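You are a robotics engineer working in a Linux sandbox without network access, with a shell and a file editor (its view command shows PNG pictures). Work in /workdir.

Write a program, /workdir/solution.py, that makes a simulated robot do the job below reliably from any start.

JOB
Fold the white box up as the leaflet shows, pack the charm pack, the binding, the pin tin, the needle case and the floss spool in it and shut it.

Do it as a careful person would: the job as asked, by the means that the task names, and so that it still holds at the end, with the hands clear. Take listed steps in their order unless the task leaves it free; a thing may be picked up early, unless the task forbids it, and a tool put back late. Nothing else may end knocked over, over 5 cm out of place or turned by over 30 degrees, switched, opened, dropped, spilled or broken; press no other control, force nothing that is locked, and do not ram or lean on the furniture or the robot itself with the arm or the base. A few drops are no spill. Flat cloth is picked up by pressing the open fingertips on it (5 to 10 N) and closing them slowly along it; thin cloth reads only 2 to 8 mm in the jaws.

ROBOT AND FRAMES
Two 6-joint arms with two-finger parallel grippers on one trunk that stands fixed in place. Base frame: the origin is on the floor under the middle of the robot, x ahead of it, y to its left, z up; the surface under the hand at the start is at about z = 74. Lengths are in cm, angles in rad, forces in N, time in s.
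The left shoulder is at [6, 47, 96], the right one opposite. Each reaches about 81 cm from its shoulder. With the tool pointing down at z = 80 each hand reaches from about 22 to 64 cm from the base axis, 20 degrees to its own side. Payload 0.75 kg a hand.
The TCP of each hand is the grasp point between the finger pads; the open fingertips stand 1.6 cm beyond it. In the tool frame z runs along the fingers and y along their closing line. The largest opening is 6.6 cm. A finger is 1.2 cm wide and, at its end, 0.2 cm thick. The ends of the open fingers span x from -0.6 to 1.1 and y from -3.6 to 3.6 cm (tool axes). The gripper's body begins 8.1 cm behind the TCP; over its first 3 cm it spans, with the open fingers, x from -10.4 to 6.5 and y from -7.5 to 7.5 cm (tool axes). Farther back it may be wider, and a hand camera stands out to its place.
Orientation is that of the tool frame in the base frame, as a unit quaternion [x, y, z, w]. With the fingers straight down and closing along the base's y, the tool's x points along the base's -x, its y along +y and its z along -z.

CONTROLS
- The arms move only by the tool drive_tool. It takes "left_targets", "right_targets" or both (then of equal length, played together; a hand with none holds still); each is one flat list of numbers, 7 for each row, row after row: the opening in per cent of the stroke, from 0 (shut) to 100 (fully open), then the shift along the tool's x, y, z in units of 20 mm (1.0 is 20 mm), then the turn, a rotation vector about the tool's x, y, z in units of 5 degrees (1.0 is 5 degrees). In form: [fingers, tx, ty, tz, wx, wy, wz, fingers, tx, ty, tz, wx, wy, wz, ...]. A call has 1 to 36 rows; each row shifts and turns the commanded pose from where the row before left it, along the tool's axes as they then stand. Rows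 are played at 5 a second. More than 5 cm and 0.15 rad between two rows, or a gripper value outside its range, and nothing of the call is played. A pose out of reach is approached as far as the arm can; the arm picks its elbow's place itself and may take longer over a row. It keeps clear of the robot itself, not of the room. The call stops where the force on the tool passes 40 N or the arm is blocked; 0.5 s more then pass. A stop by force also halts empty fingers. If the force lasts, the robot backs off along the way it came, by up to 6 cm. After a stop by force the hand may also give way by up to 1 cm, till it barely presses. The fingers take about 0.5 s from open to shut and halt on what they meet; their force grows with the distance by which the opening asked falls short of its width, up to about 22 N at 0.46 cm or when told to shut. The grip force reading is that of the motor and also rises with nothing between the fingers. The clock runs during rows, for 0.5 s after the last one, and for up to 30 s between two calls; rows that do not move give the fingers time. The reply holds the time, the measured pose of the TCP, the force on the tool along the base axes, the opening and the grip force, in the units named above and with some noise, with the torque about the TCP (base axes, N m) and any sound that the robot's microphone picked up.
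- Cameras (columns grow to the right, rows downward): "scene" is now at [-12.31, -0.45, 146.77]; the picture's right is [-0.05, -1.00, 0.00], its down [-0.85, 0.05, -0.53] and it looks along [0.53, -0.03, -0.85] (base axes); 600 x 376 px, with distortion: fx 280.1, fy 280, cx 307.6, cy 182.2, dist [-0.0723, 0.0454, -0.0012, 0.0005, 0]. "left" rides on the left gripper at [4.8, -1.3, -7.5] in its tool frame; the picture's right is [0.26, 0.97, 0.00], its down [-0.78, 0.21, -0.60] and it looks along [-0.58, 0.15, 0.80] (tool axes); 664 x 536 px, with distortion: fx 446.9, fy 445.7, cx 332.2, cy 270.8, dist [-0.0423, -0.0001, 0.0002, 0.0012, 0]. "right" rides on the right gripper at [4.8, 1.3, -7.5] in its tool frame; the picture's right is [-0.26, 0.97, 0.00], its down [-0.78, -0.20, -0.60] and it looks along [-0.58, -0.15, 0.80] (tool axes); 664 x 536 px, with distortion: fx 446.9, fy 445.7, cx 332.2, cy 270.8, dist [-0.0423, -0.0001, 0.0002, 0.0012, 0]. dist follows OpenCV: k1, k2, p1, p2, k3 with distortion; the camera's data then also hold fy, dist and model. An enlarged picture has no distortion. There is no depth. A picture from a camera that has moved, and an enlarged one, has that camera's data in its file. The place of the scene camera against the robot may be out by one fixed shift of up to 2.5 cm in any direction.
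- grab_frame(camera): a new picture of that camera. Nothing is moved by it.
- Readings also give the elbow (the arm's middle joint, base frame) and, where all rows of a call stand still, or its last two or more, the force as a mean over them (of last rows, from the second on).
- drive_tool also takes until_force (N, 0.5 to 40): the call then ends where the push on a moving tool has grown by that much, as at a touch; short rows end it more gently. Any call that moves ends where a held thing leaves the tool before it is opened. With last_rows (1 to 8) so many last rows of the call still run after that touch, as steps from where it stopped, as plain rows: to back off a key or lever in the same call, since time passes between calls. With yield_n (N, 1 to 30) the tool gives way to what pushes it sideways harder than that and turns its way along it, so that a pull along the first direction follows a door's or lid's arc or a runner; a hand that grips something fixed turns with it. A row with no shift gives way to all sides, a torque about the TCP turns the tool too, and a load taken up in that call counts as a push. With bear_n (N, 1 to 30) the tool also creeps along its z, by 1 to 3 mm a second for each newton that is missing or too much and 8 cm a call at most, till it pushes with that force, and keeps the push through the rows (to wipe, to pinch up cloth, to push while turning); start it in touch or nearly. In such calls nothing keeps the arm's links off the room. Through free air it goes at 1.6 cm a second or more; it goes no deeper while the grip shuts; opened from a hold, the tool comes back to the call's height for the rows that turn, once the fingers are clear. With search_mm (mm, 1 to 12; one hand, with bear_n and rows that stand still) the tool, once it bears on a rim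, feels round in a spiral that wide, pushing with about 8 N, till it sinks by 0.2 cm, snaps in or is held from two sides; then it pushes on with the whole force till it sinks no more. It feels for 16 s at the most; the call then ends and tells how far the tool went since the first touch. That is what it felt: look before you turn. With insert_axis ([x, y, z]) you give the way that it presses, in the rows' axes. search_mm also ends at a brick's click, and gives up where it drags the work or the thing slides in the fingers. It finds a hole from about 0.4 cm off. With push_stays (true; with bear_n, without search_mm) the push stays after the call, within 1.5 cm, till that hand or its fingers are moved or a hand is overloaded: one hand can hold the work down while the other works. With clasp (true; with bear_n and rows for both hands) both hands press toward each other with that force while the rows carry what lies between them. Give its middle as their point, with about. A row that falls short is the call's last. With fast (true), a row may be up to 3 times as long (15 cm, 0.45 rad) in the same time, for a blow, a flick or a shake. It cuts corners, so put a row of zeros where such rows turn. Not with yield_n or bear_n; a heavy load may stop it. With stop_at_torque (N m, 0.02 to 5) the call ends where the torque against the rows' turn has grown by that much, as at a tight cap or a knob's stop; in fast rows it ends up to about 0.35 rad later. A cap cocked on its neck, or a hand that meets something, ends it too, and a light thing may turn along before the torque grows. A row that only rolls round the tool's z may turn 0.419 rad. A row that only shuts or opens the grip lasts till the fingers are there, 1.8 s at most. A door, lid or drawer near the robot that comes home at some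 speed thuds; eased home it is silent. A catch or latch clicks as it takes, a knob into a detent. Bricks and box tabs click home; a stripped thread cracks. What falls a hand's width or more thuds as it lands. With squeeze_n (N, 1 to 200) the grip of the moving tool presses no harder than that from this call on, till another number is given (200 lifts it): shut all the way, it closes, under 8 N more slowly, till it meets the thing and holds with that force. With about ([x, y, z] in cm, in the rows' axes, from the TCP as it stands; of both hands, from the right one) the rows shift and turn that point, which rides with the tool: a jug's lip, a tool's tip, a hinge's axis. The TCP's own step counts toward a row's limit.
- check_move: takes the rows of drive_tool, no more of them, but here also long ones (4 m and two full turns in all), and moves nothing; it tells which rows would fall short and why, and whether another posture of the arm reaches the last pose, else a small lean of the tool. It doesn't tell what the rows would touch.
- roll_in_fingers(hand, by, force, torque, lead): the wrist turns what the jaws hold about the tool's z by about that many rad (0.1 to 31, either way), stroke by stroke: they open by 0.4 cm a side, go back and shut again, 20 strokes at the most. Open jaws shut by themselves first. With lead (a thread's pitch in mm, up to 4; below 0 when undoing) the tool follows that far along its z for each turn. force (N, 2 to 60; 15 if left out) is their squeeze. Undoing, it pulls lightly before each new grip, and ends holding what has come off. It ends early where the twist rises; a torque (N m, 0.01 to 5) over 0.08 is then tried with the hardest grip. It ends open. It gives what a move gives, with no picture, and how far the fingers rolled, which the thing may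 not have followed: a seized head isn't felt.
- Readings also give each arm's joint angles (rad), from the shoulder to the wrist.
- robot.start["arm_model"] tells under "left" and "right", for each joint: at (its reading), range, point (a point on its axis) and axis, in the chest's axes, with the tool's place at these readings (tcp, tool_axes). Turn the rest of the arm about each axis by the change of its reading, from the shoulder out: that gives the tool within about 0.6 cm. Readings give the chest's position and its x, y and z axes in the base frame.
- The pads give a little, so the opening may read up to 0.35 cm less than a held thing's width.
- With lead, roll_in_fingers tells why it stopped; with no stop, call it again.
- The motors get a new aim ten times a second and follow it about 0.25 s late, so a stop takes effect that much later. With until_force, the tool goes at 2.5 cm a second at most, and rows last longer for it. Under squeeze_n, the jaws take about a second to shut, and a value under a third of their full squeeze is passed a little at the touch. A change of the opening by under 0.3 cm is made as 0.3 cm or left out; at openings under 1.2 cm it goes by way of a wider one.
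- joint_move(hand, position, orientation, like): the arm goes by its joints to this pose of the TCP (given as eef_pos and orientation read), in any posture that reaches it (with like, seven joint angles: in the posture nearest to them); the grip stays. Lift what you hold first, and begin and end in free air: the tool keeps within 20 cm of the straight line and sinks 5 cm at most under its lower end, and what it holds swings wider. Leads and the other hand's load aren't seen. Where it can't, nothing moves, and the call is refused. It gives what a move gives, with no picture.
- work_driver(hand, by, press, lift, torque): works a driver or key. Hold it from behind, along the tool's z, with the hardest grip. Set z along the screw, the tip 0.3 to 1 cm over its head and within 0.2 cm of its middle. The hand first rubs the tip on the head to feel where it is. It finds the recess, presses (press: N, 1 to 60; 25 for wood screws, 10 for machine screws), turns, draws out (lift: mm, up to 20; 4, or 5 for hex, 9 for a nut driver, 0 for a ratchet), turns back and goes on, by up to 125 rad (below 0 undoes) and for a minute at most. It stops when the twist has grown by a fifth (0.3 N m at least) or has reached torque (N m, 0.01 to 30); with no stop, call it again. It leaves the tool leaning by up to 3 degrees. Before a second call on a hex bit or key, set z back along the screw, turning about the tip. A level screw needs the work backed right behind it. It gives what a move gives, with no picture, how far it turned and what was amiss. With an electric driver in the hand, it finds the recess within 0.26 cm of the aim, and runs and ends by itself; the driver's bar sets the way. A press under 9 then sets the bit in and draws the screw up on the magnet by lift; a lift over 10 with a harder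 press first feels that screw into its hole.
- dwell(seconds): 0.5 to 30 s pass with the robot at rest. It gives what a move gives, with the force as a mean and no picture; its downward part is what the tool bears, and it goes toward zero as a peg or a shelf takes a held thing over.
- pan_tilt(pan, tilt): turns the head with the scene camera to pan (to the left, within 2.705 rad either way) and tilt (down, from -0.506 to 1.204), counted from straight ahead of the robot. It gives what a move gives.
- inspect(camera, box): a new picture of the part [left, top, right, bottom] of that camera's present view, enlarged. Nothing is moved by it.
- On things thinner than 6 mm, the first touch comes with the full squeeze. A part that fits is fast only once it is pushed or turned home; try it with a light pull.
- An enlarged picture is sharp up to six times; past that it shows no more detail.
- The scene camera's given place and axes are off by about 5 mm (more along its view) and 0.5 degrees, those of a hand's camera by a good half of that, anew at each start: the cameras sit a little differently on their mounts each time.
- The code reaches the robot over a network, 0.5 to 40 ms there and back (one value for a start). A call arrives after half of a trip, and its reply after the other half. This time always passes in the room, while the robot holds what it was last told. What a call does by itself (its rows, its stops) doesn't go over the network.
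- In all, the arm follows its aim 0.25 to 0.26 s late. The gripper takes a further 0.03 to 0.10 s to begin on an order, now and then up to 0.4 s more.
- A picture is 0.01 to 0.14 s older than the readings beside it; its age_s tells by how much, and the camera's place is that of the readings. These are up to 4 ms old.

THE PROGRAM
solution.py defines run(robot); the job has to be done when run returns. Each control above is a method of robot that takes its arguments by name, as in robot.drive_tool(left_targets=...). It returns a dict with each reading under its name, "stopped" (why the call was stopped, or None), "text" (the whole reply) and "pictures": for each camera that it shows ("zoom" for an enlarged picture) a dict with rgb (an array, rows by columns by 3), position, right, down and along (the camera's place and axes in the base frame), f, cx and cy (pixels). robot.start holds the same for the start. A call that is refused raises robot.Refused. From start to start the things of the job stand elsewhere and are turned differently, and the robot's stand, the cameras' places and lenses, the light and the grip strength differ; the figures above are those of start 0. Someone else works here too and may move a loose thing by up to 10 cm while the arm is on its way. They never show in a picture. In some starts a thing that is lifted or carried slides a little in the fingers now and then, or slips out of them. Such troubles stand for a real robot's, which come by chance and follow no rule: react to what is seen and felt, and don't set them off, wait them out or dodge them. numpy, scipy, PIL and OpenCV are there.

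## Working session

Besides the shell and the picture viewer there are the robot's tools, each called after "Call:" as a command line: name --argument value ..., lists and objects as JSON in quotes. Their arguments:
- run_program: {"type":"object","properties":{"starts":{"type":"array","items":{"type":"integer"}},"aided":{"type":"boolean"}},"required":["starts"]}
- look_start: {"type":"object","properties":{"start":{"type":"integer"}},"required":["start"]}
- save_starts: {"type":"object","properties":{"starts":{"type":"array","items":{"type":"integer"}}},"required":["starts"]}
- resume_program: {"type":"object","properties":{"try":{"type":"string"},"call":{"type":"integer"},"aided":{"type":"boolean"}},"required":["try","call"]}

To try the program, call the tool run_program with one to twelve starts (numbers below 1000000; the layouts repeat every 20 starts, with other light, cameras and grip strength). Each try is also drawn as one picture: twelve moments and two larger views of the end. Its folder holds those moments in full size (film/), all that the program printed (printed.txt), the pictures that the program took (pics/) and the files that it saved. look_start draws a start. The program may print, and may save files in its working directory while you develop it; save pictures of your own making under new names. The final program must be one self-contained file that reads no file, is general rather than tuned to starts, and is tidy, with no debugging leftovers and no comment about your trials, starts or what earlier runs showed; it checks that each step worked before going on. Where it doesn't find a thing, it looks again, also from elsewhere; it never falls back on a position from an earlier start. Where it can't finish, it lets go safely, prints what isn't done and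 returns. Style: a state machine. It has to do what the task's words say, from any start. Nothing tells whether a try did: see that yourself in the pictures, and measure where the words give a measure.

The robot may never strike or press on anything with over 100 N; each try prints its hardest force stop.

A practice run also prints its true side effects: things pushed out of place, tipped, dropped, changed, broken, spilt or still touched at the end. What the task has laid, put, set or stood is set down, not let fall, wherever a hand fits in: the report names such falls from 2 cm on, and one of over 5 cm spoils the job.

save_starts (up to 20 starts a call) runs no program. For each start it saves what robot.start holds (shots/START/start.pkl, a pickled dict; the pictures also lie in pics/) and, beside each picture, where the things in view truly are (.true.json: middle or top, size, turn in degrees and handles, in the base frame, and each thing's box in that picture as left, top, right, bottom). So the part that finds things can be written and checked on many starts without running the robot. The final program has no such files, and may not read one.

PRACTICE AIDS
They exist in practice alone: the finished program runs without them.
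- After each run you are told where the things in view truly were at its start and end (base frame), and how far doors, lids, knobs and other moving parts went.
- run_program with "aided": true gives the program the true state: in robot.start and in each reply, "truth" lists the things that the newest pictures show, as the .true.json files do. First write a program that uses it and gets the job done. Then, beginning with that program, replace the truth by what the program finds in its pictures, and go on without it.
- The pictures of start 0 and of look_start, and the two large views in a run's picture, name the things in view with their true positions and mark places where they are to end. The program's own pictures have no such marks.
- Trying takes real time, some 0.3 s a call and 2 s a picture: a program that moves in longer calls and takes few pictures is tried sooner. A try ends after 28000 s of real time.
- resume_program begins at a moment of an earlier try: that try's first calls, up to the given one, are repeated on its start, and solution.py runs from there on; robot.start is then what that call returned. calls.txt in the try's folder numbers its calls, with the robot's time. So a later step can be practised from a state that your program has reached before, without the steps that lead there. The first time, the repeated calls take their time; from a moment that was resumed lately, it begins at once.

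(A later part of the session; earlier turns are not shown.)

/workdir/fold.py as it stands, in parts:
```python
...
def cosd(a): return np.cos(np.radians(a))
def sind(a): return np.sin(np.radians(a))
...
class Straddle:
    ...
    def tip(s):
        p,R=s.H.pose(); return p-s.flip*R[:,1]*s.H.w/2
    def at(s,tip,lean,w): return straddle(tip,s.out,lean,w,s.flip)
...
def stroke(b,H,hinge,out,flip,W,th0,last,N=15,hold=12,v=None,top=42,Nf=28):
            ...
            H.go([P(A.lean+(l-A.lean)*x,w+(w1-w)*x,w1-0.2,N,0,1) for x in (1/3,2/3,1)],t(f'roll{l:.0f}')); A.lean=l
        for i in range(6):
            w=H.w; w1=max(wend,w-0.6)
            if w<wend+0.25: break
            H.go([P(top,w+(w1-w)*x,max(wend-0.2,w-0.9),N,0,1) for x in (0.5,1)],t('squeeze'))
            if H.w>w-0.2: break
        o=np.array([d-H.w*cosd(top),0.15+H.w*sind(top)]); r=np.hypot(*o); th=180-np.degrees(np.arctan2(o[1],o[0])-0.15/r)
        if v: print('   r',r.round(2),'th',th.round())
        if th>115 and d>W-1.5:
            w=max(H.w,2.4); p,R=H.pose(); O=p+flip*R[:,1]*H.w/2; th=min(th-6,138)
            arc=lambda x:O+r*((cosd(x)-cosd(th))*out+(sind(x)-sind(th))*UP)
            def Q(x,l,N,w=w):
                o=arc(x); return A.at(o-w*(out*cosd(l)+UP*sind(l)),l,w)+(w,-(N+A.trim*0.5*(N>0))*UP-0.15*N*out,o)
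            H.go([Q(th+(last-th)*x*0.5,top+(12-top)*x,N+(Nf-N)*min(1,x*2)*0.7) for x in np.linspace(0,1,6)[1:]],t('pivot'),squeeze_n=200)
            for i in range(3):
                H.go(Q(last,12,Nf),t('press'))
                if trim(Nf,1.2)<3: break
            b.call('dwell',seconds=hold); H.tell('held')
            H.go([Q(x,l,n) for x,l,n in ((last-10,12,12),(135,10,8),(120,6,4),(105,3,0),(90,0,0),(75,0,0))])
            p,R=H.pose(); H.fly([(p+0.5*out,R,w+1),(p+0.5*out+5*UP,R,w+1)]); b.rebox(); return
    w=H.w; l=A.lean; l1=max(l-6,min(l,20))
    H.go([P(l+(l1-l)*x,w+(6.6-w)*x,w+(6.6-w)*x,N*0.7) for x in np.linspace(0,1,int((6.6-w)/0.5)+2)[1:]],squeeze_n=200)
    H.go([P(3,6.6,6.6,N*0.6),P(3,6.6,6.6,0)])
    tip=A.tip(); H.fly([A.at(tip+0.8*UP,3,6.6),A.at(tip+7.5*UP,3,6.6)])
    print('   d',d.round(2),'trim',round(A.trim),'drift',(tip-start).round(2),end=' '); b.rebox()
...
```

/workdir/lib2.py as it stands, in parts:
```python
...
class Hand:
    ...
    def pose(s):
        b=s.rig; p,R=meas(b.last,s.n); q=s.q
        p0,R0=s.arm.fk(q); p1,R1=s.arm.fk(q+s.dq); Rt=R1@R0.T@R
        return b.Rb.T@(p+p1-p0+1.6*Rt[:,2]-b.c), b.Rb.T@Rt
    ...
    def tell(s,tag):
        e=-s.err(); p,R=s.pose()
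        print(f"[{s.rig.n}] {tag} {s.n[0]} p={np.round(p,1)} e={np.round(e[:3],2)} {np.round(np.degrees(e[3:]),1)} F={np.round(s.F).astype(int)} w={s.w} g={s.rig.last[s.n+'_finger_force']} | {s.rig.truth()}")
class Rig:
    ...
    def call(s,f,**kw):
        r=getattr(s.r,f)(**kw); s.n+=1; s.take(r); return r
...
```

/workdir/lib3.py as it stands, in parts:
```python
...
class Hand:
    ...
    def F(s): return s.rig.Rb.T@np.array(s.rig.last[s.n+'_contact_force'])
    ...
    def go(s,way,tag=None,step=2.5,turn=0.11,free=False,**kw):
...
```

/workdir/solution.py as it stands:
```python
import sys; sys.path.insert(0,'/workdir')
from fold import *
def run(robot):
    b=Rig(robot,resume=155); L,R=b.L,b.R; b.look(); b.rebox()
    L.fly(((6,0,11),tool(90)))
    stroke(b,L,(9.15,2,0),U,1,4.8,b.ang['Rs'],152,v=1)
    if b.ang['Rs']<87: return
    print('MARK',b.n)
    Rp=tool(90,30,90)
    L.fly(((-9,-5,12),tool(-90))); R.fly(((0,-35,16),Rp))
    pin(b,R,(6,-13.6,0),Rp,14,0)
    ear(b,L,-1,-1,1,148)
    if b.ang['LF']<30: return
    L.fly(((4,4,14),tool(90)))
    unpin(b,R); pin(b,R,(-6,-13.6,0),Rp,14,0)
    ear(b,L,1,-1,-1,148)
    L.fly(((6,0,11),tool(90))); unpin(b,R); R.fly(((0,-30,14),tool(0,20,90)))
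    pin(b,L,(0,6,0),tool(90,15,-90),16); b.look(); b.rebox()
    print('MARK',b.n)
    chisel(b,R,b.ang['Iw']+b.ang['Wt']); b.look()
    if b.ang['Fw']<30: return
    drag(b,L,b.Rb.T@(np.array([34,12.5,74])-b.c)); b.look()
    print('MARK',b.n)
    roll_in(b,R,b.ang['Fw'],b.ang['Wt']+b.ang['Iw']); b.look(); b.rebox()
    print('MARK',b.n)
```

Call:
resume_program --try "034_start0" --call 155 --aided true

```text
start 0: the program ran to its end; ended at 321 s after 20 calls; force stops 2, the hardest at 46 N; side effects: none; picture: runs/037_start0/film.png
truly, at the start (base frame, cm): white box middle [43.1, 22.2, 74.1], turned -6.0 degrees; charm pack middle [52.4, -8.8, 75.7], turned -86.0 degrees; white box inside top [43.1, 22.4, 74.3], turned -6.0 degrees; binding middle [47.4, -16.4, 75.9], turned -90.0 degrees; pin tin middle [42.4, -8.4, 75.7], turned -90.0 degrees; needle case middle [33.4, -10.0, 75.6], turned -96.0 degrees; floss spool middle [37.9, -16.9, 76.0], turned -90.0 degrees; white box left side middle [31.6, 23.5, 74.1], turned to 0.0 degrees (shut 90.0, open 0.0); white box front wall middle [41.8, 10.2, 74.1], turned to -0.0 degrees (shut 90.0, open 0.0); white box wall top middle [41.5, 7.5, 74.1], turned to -0.0 degrees (shut 90.0, open 0.0); white box left front ear middle [30.3, 11.3, 74.1], turned to -0.0 degrees (shut 90.0, open 0.0); white box back wall middle [44.5, 34.2, 74.1], turned to -0.0 degrees (shut 90.0, open 0.0); white box right side middle [54.6, 20.9, 74.1], turned to 0.0 degrees (shut 90.0, open 0.0); white box inner wall middle [41.2, 4.8, 74.1], turned to 0.0 degrees (shut 90.0, open 0.0); white box left back ear middle [33.0, 35.4, 74.1], turned to 0.0 degrees (shut 90.0, open 0.0); white box right front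 ear middle [53.2, 8.8, 74.1], turned to -0.0 degrees (shut 90.0, open 0.0)
truly, at the end (base frame, cm): white box middle [35.0, 20.3, 74.1], turned -3.0 degrees; charm pack middle [52.4, -8.8, 75.7], turned -86.0 degrees; white box inside top [35.0, 20.5, 74.3], turned -3.0 degrees; binding middle [47.4, -16.4, 75.9], turned -90.0 degrees; pin tin middle [42.4, -8.4, 75.7], turned -90.0 degrees; needle case middle [33.4, -10.0, 75.6], turned -96.0 degrees; floss spool middle [37.9, -16.9, 76.0], turned -90.0 degrees; white box right side middle [44.4, 19.8, 76.6], turned to 83.7 degrees (shut 90.0, open 0.0); white box right back ear middle [46.0, 31.6, 76.4], turned to -19.7 degrees (shut 90.0, open 0.0); white box right front ear middle [44.7, 7.7, 76.4], turned to -19.4 degrees (shut 90.0, open 0.0); white box back wall middle [35.7, 32.4, 74.1], turned to 0.0 degrees (shut 90.0, open 0.0); white box front wall middle [34.3, 8.3, 74.2], turned to 0.2 degrees (shut 90.0, open 0.0); white box left side middle [25.8, 20.9, 76.6], turned to 88.8 degrees (shut 90.0, open 0.0); white box wall top middle [34.1, 5.5, 74.2], turned to 0.2 degrees (shut 90.0, open 0.0); white box inner wall middle [34.0, 2.9, 74.6], turned to 9.0 degrees (shut 90.0, open 0.0); white box right lid wing middle [46.9, 43.6, 74.2], turned to 0.0 degrees (shut 90.0, open 0.0)
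truly, parts that move: white box left side turns from 90 (shut) to 0 (open) degrees: 0 at the start, 0 to 89 on the way, 88.8 at the end; white box front wall turns from 90 (shut) to 0 (open) degrees: -0 at the start, -0.1 to 0.5 on the way, 0.2 at the end; white box wall top turns from 90 (shut) to 0 (open) degrees: -0 at the start, -0 to 0.2 on the way, 0.2 at the end; white box left front ear turns from 90 (shut) to 0 (open) degrees: -0 at the start, -18.4 to -0 on the way, -18.4 at the end; white box back wall turns from 90 (shut) to 0 (open) degrees: -0 at the start, -0 to 0.2 on the way, 0 at the end; white box right side turns from 90 (shut) to 0 (open) degrees: 0 at the start, 0 to 152.2 on the way, 83.7 at the end; white box inner wall turns from 90 (shut) to 0 (open) degrees: 0 at the start, 0 to 9 on the way, 9 at the end; white box left back ear turns from 90 (shut) to 0 (open) degrees: 0 at the start, -18.8 to 0 on the way, -18.8 at the end
box [37.4 20. ] -3.7 Iw=9 LF=-18 Rs=84 Ls=89
[165] close l p=[ 7.1  1.9 -0.2] e=[ 0.11 -0.01  0.  ] [-0.1 -0.5  0.1] F=[ 6 -4 11] w=4.79 g=6.9 | box[0.2 0.  0.1] yaw0 tilt0 Rs=90 LB=-19
[166] roll13 l p=[6.5 2.1 0.4] e=[-0.01  0.18  0.05] [-0.7  0.4  1.3] F=[ 7 -1 10] w=3.86 g=1.0 | box[-0.6  0.2  0.1] yaw1 tilt0 Rs=110
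[167] roll25 l p=[5.9 2.2 0.6] e=[-0.    0.27  0.09] [-1.7  1.   3.5] F=[ 9 -4 13] w=3.04 g=2.4 | box[-0.7  0.2  0.1] yaw1 tilt0 RF=-1 Rs=135 RB=-1
[168] roll38 l p=[5.7 2.1 0.8] e=[-0.    0.25  0.08] [-3.5  2.3  4.3] F=[ 7  2 28] w=2.77 g=1.2 | box[-0.7  0.2  0.1] yaw1 tilt0 RF=-4 Rs=137 RB=-4
   r 3.07 th 146.0
[169] pivot l p=[4.4 2.1 1.1] e=[-0.79 -0.16 -0.  ] [-1.2  2.5  2.9] F=[ 0  4 27] w=3.04 g=6.1 | box[-1.3  0.3  0.1] yaw0 tilt0 RF=-17 Rs=145 RB=-17
   STOP stopped in row 1 (left hand): the force on the tool passed its limit at 46 N (the readings
[170] press l p=[4.5 2.1 1.1] e=[-0.46 -0.21  0.36] [-1.3  2.   3.1] F=[ 1 -1  2] w=3.2 g=0.1 | box[-1.6  0.3  0.1] yaw0 tilt0 RF=-8 Rs=137 RB=-8
   STOP stopped in row 2 (left hand): the force on the tool passed its limit at 44 N (the readings
[171] press l p=[4.4 2.  0.9] e=[-0.62 -0.22  0.19] [-1.6  2.3  3.3] F=[0 0 3] w=3.17 g=0.7 | box[-2.2  0.3  0.1] yaw-0 tilt0 RF=-6 Rs=133 RB=-6
[172] press l p=[4.1 2.  0.6] e=[-0.93 -0.25 -0.11] [-1.7  2.6  4. ] F=[13 -1 33] w=3.07 g=7.8 | box[-2.4  0.2  0.1] yaw-0 tilt0 RF=-10 Rs=142 RB=-10
[173] held l p=[3.7 2.1 0.4] e=[-1.27 -0.21 -0.32] [-1.4  3.2  4. ] F=[ 8 -2 32] w=3.07 g=6.3 | box[-2.6  0.2  0.1] yaw0 tilt0 RF=-43 Rs=152 RB=-43
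box [35.  20.3] -3.4 Iw=9 RF=-19 LF=-18 Rs=84 Ls=89 RB=-20 LB=-19
```

```bash
cd /workdir; head -16 runs/037_start0/printed.txt | cut -c1-170
```

```text
box [37.4 20. ] -3.7 Iw=9 LF=-18 Rs=84 Ls=89
[165] close l p=[ 7.1  1.9 -0.2] e=[ 0.11 -0.01  0.  ] [-0.1 -0.5  0.1] F=[ 6 -4 11] w=4.79 g=6.9 | box[0.2 0.  0.1] yaw0 tilt0 Rs=90 LB=-19
[166] roll13 l p=[6.5 2.1 0.4] e=[-0.01  0.18  0.05] [-0.7  0.4  1.3] F=[ 7 -1 10] w=3.86 g=1.0 | box[-0.6  0.2  0.1] yaw1 tilt0 Rs=110
[167] roll25 l p=[5.9 2.2 0.6] e=[-0.    0.27  0.09] [-1.7  1.   3.5] F=[ 9 -4 13] w=3.04 g=2.4 | box[-0.7  0.2  0.1] yaw1 tilt0 RF=-1 Rs=135 RB=-1
[168] roll38 l p=[5.7 2.1 0.8] e=[-0.    0.25  0.08] [-3.5  2.3  4.3] F=[ 7  2 28] w=2.77 g=1.2 | box[-0.7  0.2  0.1] yaw1 tilt0 RF=-4 Rs=137 RB=-4
   r 3.07 th 146.0
[169] pivot l p=[4.4 2.1 1.1] e=[-0.79 -0.16 -0.  ] [-1.2  2.5  2.9] F=[ 0  4 27] w=3.04 g=6.1 | box[-1.3  0.3  0.1] yaw0 tilt0 RF=-17 Rs=145 RB=-17
   STOP stopped in row 1 (left hand): the force on the tool passed its limit at 46 N (the readings
[170] press l p=[4.5 2.1 1.1] e=[-0.46 -0.21  0.36] [-1.3  2.   3.1] F=[ 1 -1  2] w=3.2 g=0.1 | box[-1.6  0.3  0.1] yaw0 tilt0 RF=-8 Rs=137 RB=-8
   STOP stopped in row 2 (left hand): the force on the tool passed its limit at 44 N (the readings
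[171] press l p=[4.4 2.  0.9] e=[-0.62 -0.22  0.19] [-1.6  2.3  3.3] F=[0 0 3] w=3.17 g=0.7 | box[-2.2  0.3  0.1] yaw-0 tilt0 RF=-6 Rs=133 RB=-6
[172] press l p=[4.1 2.  0.6] e=[-0.93 -0.25 -0.11] [-1.7  2.6  4. ] F=[13 -1 33] w=3.07 g=7.8 | box[-2.4  0.2  0.1] yaw-0 tilt0 RF=-10 Rs=142 RB=-10
[173] held l p=[3.7 2.1 0.4] e=[-1.27 -0.21 -0.32] [-1.4  3.2  4. ] F=[ 8 -2 32] w=3.07 g=6.3 | box[-2.6  0.2  0.1] yaw0 tilt0 RF=-43 Rs=152 RB=-43
box [35.  20.3] -3.4 Iw=9 RF=-19 LF=-18 Rs=84 Ls=89 RB=-20 LB=-19
```

```bash
cd /workdir; python3 - <<'EOF'
s=open('fold.py').read()
i=s.rindex("        if th>115 and d>W-1.5:"); j=s.rindex("    w=H.w; l=A.lean; l1=")
new='''        if th>115 and d>W-1.5:
            w=max(H.w,2.4); outer=lambda:H.pose()[0]+flip*H.pose()[1][:,1]*H.w/2; O=outer()
            def Q(l,N,sink=0):
                o=O-sink*(UP+0.6*out); return A.at(o-w*(out*cosd(l)+UP*sind(l)),l,w)+(w,-(N+A.trim*0.5)*UP-0.05*N*out,o)
            H.go([Q(top+(10-top)*x,N+(Nf-6-N)*min(1,x*2),0.2*x) for x in np.linspace(0,1,6)[1:]],t('pivot'),squeeze_n=200); sink=0.2
            for i in range(7):
                sink+=np.clip((Nf-H.F[2])/35,-0.2,0.2)
                H.go([Q(10,Nf-6,sink)]*8,t('press'))
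            b.call('dwell',seconds=hold); H.tell('held')
            O=outer(); H.go([Q(10+(top-10)*x,N+5-5*x,-0.4*x) for x in np.linspace(0,1,6)[1:]],t('back')); tip=A.tip(); tip[2]=min(tip[2],start[2]+0.1)
        elif th>100: b.call('dwell',seconds=hold)
'''
open('fold.py','w').write(s[:i]+new+s[j:])
EOF
sed -i "s/b.ang\['Rs'\],152,v=1/b.ang['Rs'],152,v=1,Nf=30,hold=8/" solution.py
```

```text
(no output)
```

Call:
resume_program --try "034_start0" --call 155 --aided true

```text
start 0: the program ran to its end; ended at 449 s after 90 calls; force stops 1, the hardest at 47 N; side effects: none; picture: runs/038_start0/film.png
truly, at the start (base frame, cm): white box middle [43.1, 22.2, 74.1], turned -6.0 degrees; charm pack middle [52.4, -8.8, 75.7], turned -86.0 degrees; white box inside top [43.1, 22.4, 74.3], turned -6.0 degrees; binding middle [47.4, -16.4, 75.9], turned -90.0 degrees; pin tin middle [42.4, -8.4, 75.7], turned -90.0 degrees; needle case middle [33.4, -10.0, 75.6], turned -96.0 degrees; floss spool middle [37.9, -16.9, 76.0], turned -90.0 degrees; white box left side middle [31.6, 23.5, 74.1], turned to 0.0 degrees (shut 90.0, open 0.0); white box front wall middle [41.8, 10.2, 74.1], turned to -0.0 degrees (shut 90.0, open 0.0); white box wall top middle [41.5, 7.5, 74.1], turned to -0.0 degrees (shut 90.0, open 0.0); white box left front ear middle [30.3, 11.3, 74.1], turned to -0.0 degrees (shut 90.0, open 0.0); white box back wall middle [44.5, 34.2, 74.1], turned to -0.0 degrees (shut 90.0, open 0.0); white box right side middle [54.6, 20.9, 74.1], turned to 0.0 degrees (shut 90.0, open 0.0); white box inner wall middle [41.2, 4.8, 74.1], turned to 0.0 degrees (shut 90.0, open 0.0); white box left back ear middle [33.0, 35.4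, 74.1], turned to 0.0 degrees (shut 90.0, open 0.0); white box right front ear middle [53.2, 8.8, 74.1], turned to -0.0 degrees (shut 90.0, open 0.0)
truly, at the end (base frame, cm): white box middle [33.8, 12.2, 74.2], turned -6.0 degrees; charm pack middle [52.4, -8.8, 75.7], turned -86.0 degrees; white box inside top [33.8, 12.4, 74.3], turned -6.0 degrees; binding middle [47.4, -16.4, 75.9], turned -90.0 degrees; pin tin middle [42.4, -8.4, 75.7], turned -90.0 degrees; needle case middle [33.4, -10.0, 75.6], turned -96.0 degrees; floss spool middle [37.9, -16.9, 76.0], turned -90.0 degrees; white box inner wall middle [32.8, 1.6, 80.1], turned to 32.0 degrees (shut 90.0, open 0.0); white box back wall middle [35.0, 24.2, 74.2], turned to -0.0 degrees (shut 90.0, open 0.0); white box wall top middle [32.6, -0.2, 78.3], turned to 54.9 degrees (shut 90.0, open 0.0); white box front wall middle [32.7, 1.1, 76.1], turned to 52.1 degrees (shut 90.0, open 0.0); white box right front ear middle [39.1, 2.2, 76.6], turned to 87.4 degrees (shut 90.0, open 0.0); white box left side middle [24.7, 13.1, 76.6], turned to 89.9 degrees (shut 90.0, open 0.0); white box left front ear middle [26.7, 3.4, 76.6], turned to 87.3 degrees (shut 90.0, open 0.0); white box right side middle [42.9, 11.3, 76.6], turned to 90.0 degrees (shut 90.0, open 0.0); white box left back ear middle [25.0, 25.0, 76.5], turned to -18.7 degrees (shut 90.0, open 0.0)
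truly, parts that move: white box left side turns from 90 (shut) to 0 (open) degrees: 0 at the start, 0 to 90 on the way, 89.9 at the end; white box front wall turns from 90 (shut) to 0 (open) degrees: -0 at the start, -3.9 to 90.6 on the way, 52.1 at the end; white box wall top turns from 90 (shut) to 0 (open) degrees: -0 at the start, -0 to 97.7 on the way, 54.9 at the end; white box left front ear turns from 90 (shut) to 0 (open) degrees: -0 at the start, -19.7 to 148.1 on the way, 87.3 at the end; white box back wall turns from 90 (shut) to 0 (open) degrees: -0 at the start, -0.4 to 0.8 on the way, -0 at the end; white box right side turns from 90 (shut) to 0 (open) degrees: 0 at the start, 0 to 161.6 on the way, 90 at the end; white box inner wall turns from 90 (shut) to 0 (open) degrees: 0 at the start, 0 to 62.6 on the way, 32 at the end; white box left back ear turns from 90 (shut) to 0 (open) degrees: 0 at the start, -18.8 to 0 on the way, -18.7 at the end
m 10 drift [-1.56 -0.01  0.06] box [36.1 20.5] -3.7 Iw=9 RF=-42 LF=-18 Rs=96 Ls=89 RB=-42 LB=-19
MARK 182
[192] ear l p=[-6.8 -5.4  3.3] e=[ 0.13 -0.03  0.05] [ 0.3 -0.2 -0.3] F=[-2  8  1] w=0.2 g=22.2 | Wt=2 Fw=-2 RF=-42 LF=148 Rs=96 RB=-42
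box [36.  20.5] -3.5 Iw=9 Wt=1 Fw=-1 RF=-42 LF=86 Rs=96 Ls=89 RB=-42 LB=-19
[206] ear l p=[ 6.9 -5.2  2.8] e=[-0.03  0.18 -0.31] [0.5 0.2 0.4] F=[-9  6  0] w=0.2 g=21.8 | box[0.3 0.  0.3] yaw-0 tilt1 Wt=3 Fw=-4 RF=147 LF=86 Rs=88 Bw=1
box [36.3 20.5] -3.8 Iw=9 Wt=2 RF=86 LF=86 Rs=88 Ls=88 RB=-42 LB=-19
box [36.3 20.4] -3.7 Iw=9 Wt=1 RF=86 LF=86 Rs=88 Ls=88 RB=-42 LB=-19
MARK 218
[221] under r p=[  0.3 -16.4   2.2] e=[ 0.31 -0.18  0.15] [-0.5  0.3 -0.4] F=[-2 -8  1] w=6.6 g=0.0 | Iw=11 Wt=1 Fw=1 RF=86 Bw=0
[222] lift r p=[  0.5 -12.5   8.3] e=[ 0.53 -0.42 -0.24] [-0.6  0.2 -0.7] F=[ -7 -14   2] w=6.6 g=0.1 | Iw=24 Wt=10 Fw=35
[223] lift r p=[ 0.8 -4.6  9.1] e=[ 0.81 -0.24  0.24] [-0.5 -0.4 -0.9] F=[ -7 -15   4] w=6.6 g=0.0 | Iw=28 Wt=18 Fw=91 RF=90 LF=90
[225] off r p=[  1.1 -18.7  12.6] e=[ 0.33 -0.11 -0.46] [-0.4  0.5 -0.5] F=[ 8 10 -3] w=6.6 g=0.1 | Iw=12 Wt=7 Fw=50 RF=86
[229] drag l p=[-2.  -3.1 -0.1] e=[-0.02 -0.11 -0.04] [ 0.5 -0.1 -1.1] F=[-5  3 20] w=6.6 g=0.1 | box[-2.  -8.4  0.1] yaw-2 tilt0 Wt=7 Fw=46
box [33.8 12.1] -5.6 Iw=12 Wt=7 Fw=46 RF=85 LF=90 Rs=88 Ls=88 RB=-42 LB=-19
MARK 231
[234] up r p=[  0.2 -13.6   6.9] e=[ 0.17 -0.13 -0.05] [-0.1  0.2  0.1] F=[-5 -8  4] w=6.6 g=0.0 | Iw=13 Wt=9 Fw=77 RF=88 LF=88
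[235] roll r p=[  0.3 -11.2   5.9] e=[ 0.29 -0.13  0.03] [-0.   0.1 -0.1] F=[ -4 -11   4] w=6.57 g=0.0 | Iw=20 Wt=15 Fw=90 RF=90 LF=90
[236] roll r p=[ 0.4 -8.9  4.8] e=[0.37 0.   0.25] [-0.  -0.1 -0.2] F=[ -4 -12   5] w=4.88 g=0.1 | Iw=26 Wt=54
[237] roll r p=[ 0.4 -7.9  3.8] e=[0.41 0.07 0.45] [ 0.3 -0.5 -0.3] F=[ -4 -11   6] w=3.8 g=0.1 | Iw=25 Wt=82 Rs=89 Ls=89
   STOP stopped in row 6 (right hand): the held thing left the tool; the commanded pose is now the
[238] roll r p=[ 0.6 -8.4  2.6] e=[0.58 0.1  0.66] [-0.2 -1.  -0.3] F=[ 1 -1  4] w=2.24 g=8.4 | Iw=50 Wt=98 Rs=90 Ls=90
[239] roll r p=[ 0.6 -8.7  2.6] e=[0.6  0.66 1.22] [ 1.9 -0.8 -0.4] F=[ 7 13  5] w=1.75 g=22.0 | Iw=62 Wt=97 Fw=89
[240] squeeze r p=[ 0.6 -8.7  2.6] e=[0.59 0.65 1.23] [ 1.9 -0.8 -0.4] F=[ 6 11  3] w=1.72 g=22.1 | 
[243] off r p=[ 0.6 -8.6  9.2] e=[ 0.01  0.06 -0.39] [-0.2 -0.  -0.1] F=[ 0  1 -4] w=3.07 g=0.1 | Iw=32 Wt=55 Fw=52 RF=87 LF=87
box [33.8 12.2] -5.6 Iw=32 Wt=55 Fw=52 RF=87 LF=87 Rs=90 Ls=90 RB=-42 LB=-19
MARK 245
```

```bash
cd /workdir; head -22 runs/038_start0/printed.txt | cut -c1-170
```

```text
box [37.4 20. ] -3.7 Iw=9 LF=-18 Rs=84 Ls=89
[166] close l p=[ 7.1  2.1 -0.2] e=[ 0.07 -0.01  0.04] [ 0.2 -0.5 -0.7] F=[ 5 -4 14] w=4.85 g=6.4 | box[0.2 0.  0.1] yaw0 tilt0 Rs=90 LB=-19
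[167] roll13 l p=[6.4 2.3 0.4] e=[-0.03  0.16  0.06] [-0.5  0.6  1.3] F=[ 9 -2 14] w=4.16 g=5.7 | box[-0.2  0.1  0.1] yaw1 tilt0 Rs=124
[168] roll25 l p=[6.  2.3 0.7] e=[0.04 0.21 0.12] [-1.5  0.7  3.7] F=[ 9 -3 16] w=3.37 g=5.7 | box[-0.2  0.1  0.1] yaw1 tilt0 RF=-3 Rs=136 RB=-3
[169] roll38 l p=[5.8 2.3 0.9] e=[0.17 0.22 0.12] [-3.6  1.7  4.5] F=[ 4  3 30] w=2.87 g=3.1 | box[-0.2  0.1  0.1] yaw1 tilt0 RF=-10 Rs=140 RB=-10
   r 3.08 th 144.0
[170] pivot l p=[5.  2.4 1. ] e=[-0.43 -0.1  -0.25] [-0.8  1.2  2.2] F=[-1  2 26] w=3.04 g=4.6 | box[-1.1  0.4  0.1] yaw-0 tilt0 RF=-6 RB=-6
[171] press l p=[4.9 2.4 0.9] e=[-0.47 -0.08 -0.2 ] [-0.9  1.7  2.4] F=[ 3  0 25] w=3.04 g=4.7 | box[-1.1  0.4  0.1] yaw-0 tilt0 RF=-16 Rs=144 RB=-16
[172] press l p=[4.8 2.4 0.9] e=[-0.45 -0.1  -0.13] [-0.9  1.7  2.4] F=[ 9 -2 28] w=3.04 g=4.3 | box[-1.1  0.4  0.1] yaw0 tilt0 RF=-22 Rs=146 RB=-23
[173] press l p=[4.8 2.4 0.8] e=[-0.45 -0.08 -0.13] [-0.9  1.7  2.4] F=[ 8 -3 29] w=3.04 g=3.9 | box[-1.1  0.4  0.1] yaw0 tilt0 RF=-27 Rs=148 RB=-28
[174] press l p=[4.7 2.4 0.8] e=[-0.47 -0.07 -0.12] [-0.9  1.7  2.4] F=[ 8 -2 29] w=3.04 g=4.2 | box[-1.1  0.4  0.1] yaw-0 tilt0 RF=-30 Rs=149 RB=-30
[175] press l p=[4.7 2.4 0.7] e=[-0.47 -0.07 -0.15] [-1.   1.4  2.2] F=[ 9 -3 30] w=3.0 g=3.9 | box[-1.1  0.4  0.1] yaw-0 tilt0 RF=-37 Rs=151 RB=-37
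[176] press l p=[4.6 2.4 0.7] e=[-0.52 -0.06 -0.19] [-1.   1.4  2.1] F=[ 8 -3 27] w=3.04 g=5.2 | box[-1.2  0.4  0.1] yaw-0 tilt0 RF=-44 Rs=153 RB=-45
[177] press l p=[4.6 2.4 0.5] e=[-0.53 -0.06 -0.23] [-0.9  1.6  2.2] F=[ 7 -2 27] w=3.04 g=4.5 | box[-1.2  0.4  0.1] yaw-0 tilt0 RF=-55 Rs=156 RB=-56
[178] held l p=[4.4 2.4 0.3] e=[-0.69 -0.06 -0.43] [-0.7  1.7  2.1] F=[ 6 -1 26] w=3.04 g=4.8 | box[-1.2  0.4  0.1] yaw-0 tilt0 RF=-76 Rs=162 RB=-76
   STOP stopped in row 5 (left hand): the force on the tool passed its limit at 47 N (the readings
[179] back l p=[4.3 2.4 0.8] e=[-0.71 -0.11  0.71] [-2.4 10.6  4.9] F=[-1  0  3] w=2.87 g=0.5 | box[-1.2  0.4  0.1] yaw-0 tilt0 RF=-52 Rs=150 RB=-52
   d 4.67 trim 10 drift [-1.56 -0.01  0.06] box [36.1 20.5] -3.7 Iw=9 RF=-42 LF=-18 Rs=96 Ls=89 RB=-42 LB=-19
MARK 182
[192] ear l p=[-6.8 -5.4  3.3] e=[ 0.13 -0.03  0.05] [ 0.3 -0.2 -0.3] F=[-2  8  1] w=0.2 g=22.2 | Wt=2 Fw=-2 RF=-42 LF=148 Rs=96 RB=-42
box [36.  20.5] -3.5 Iw=9 Wt=1 Fw=-1 RF=-42 LF=86 Rs=96 Ls=89 RB=-42 LB=-19
[206] ear l p=[ 6.9 -5.2  2.8] e=[-0.03  0.18 -0.31] [0.5 0.2 0.4] F=[-9  6  0] w=0.2 g=21.8 | box[0.3 0.  0.3] yaw-0 tilt1 Wt=3 Fw=-4 RF=147 LF=86 Rs=88 Bw=1
```

```bash
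cd /workdir; ls; wc -l *.py; cat solution.py
```

```text
__pycache__
fits4.pkl
flat.py
fold.py
geo.py
kin.py
lib.py
lib2.py
lib3.py
mont.py
pics
runs
sag.py
short.py
shots
solution.py
start0
t.py
t2.py
t_fr.py
t_fr2.py
trk.pkl
trk.py
trk2.py
v
vis.py
   73 flat.py
  210 fold.py
   21 geo.py
   31 kin.py
  142 lib.py
  116 lib2.py
   85 lib3.py
   13 mont.py
   30 sag.py
    4 short.py
   25 solution.py
   22 t.py
   37 t2.py
   22 t_fr.py
   18 t_fr2.py
   19 trk.py
   33 trk2.py
   14 vis.py
  915 total
import sys; sys.path.insert(0,'/workdir')
from fold import *
def run(robot):
    b=Rig(robot,resume=155); L,R=b.L,b.R; b.look(); b.rebox()
    L.fly(((6,0,11),tool(90)))
    stroke(b,L,(9.15,2,0),U,1,4.8,b.ang['Rs'],152,v=1,Nf=30,hold=8)
    if b.ang['Rs']<87: return
    print('MARK',b.n)
    Rp=tool(90,30,90)
    L.fly(((-9,-5,12),tool(-90))); R.fly(((0,-35,16),Rp))
    pin(b,R,(6,-13.6,0),Rp,14,0)
    ear(b,L,-1,-1,1,148)
    if b.ang['LF']<30: return
    L.fly(((4,4,14),tool(90)))
    unpin(b,R); pin(b,R,(-6,-13.6,0),Rp,14,0)
    ear(b,L,1,-1,-1,148)
    L.fly(((6,0,11),tool(90))); unpin(b,R); R.fly(((0,-30,14),tool(0,20,90)))
    pin(b,L,(0,6,0),tool(90,15,-90),16); b.look(); b.rebox()
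    print('MARK',b.n)
    chisel(b,R,b.ang['Iw']+b.ang['Wt']); b.look()
    if b.ang['Fw']<30: return
    drag(b,L,b.Rb.T@(np.array([34,12.5,74])-b.c)); b.look()
    print('MARK',b.n)
    roll_in(b,R,b.ang['Fw'],b.ang['Wt']+b.ang['Iw']); b.look(); b.rebox()
    print('MARK',b.n)
```

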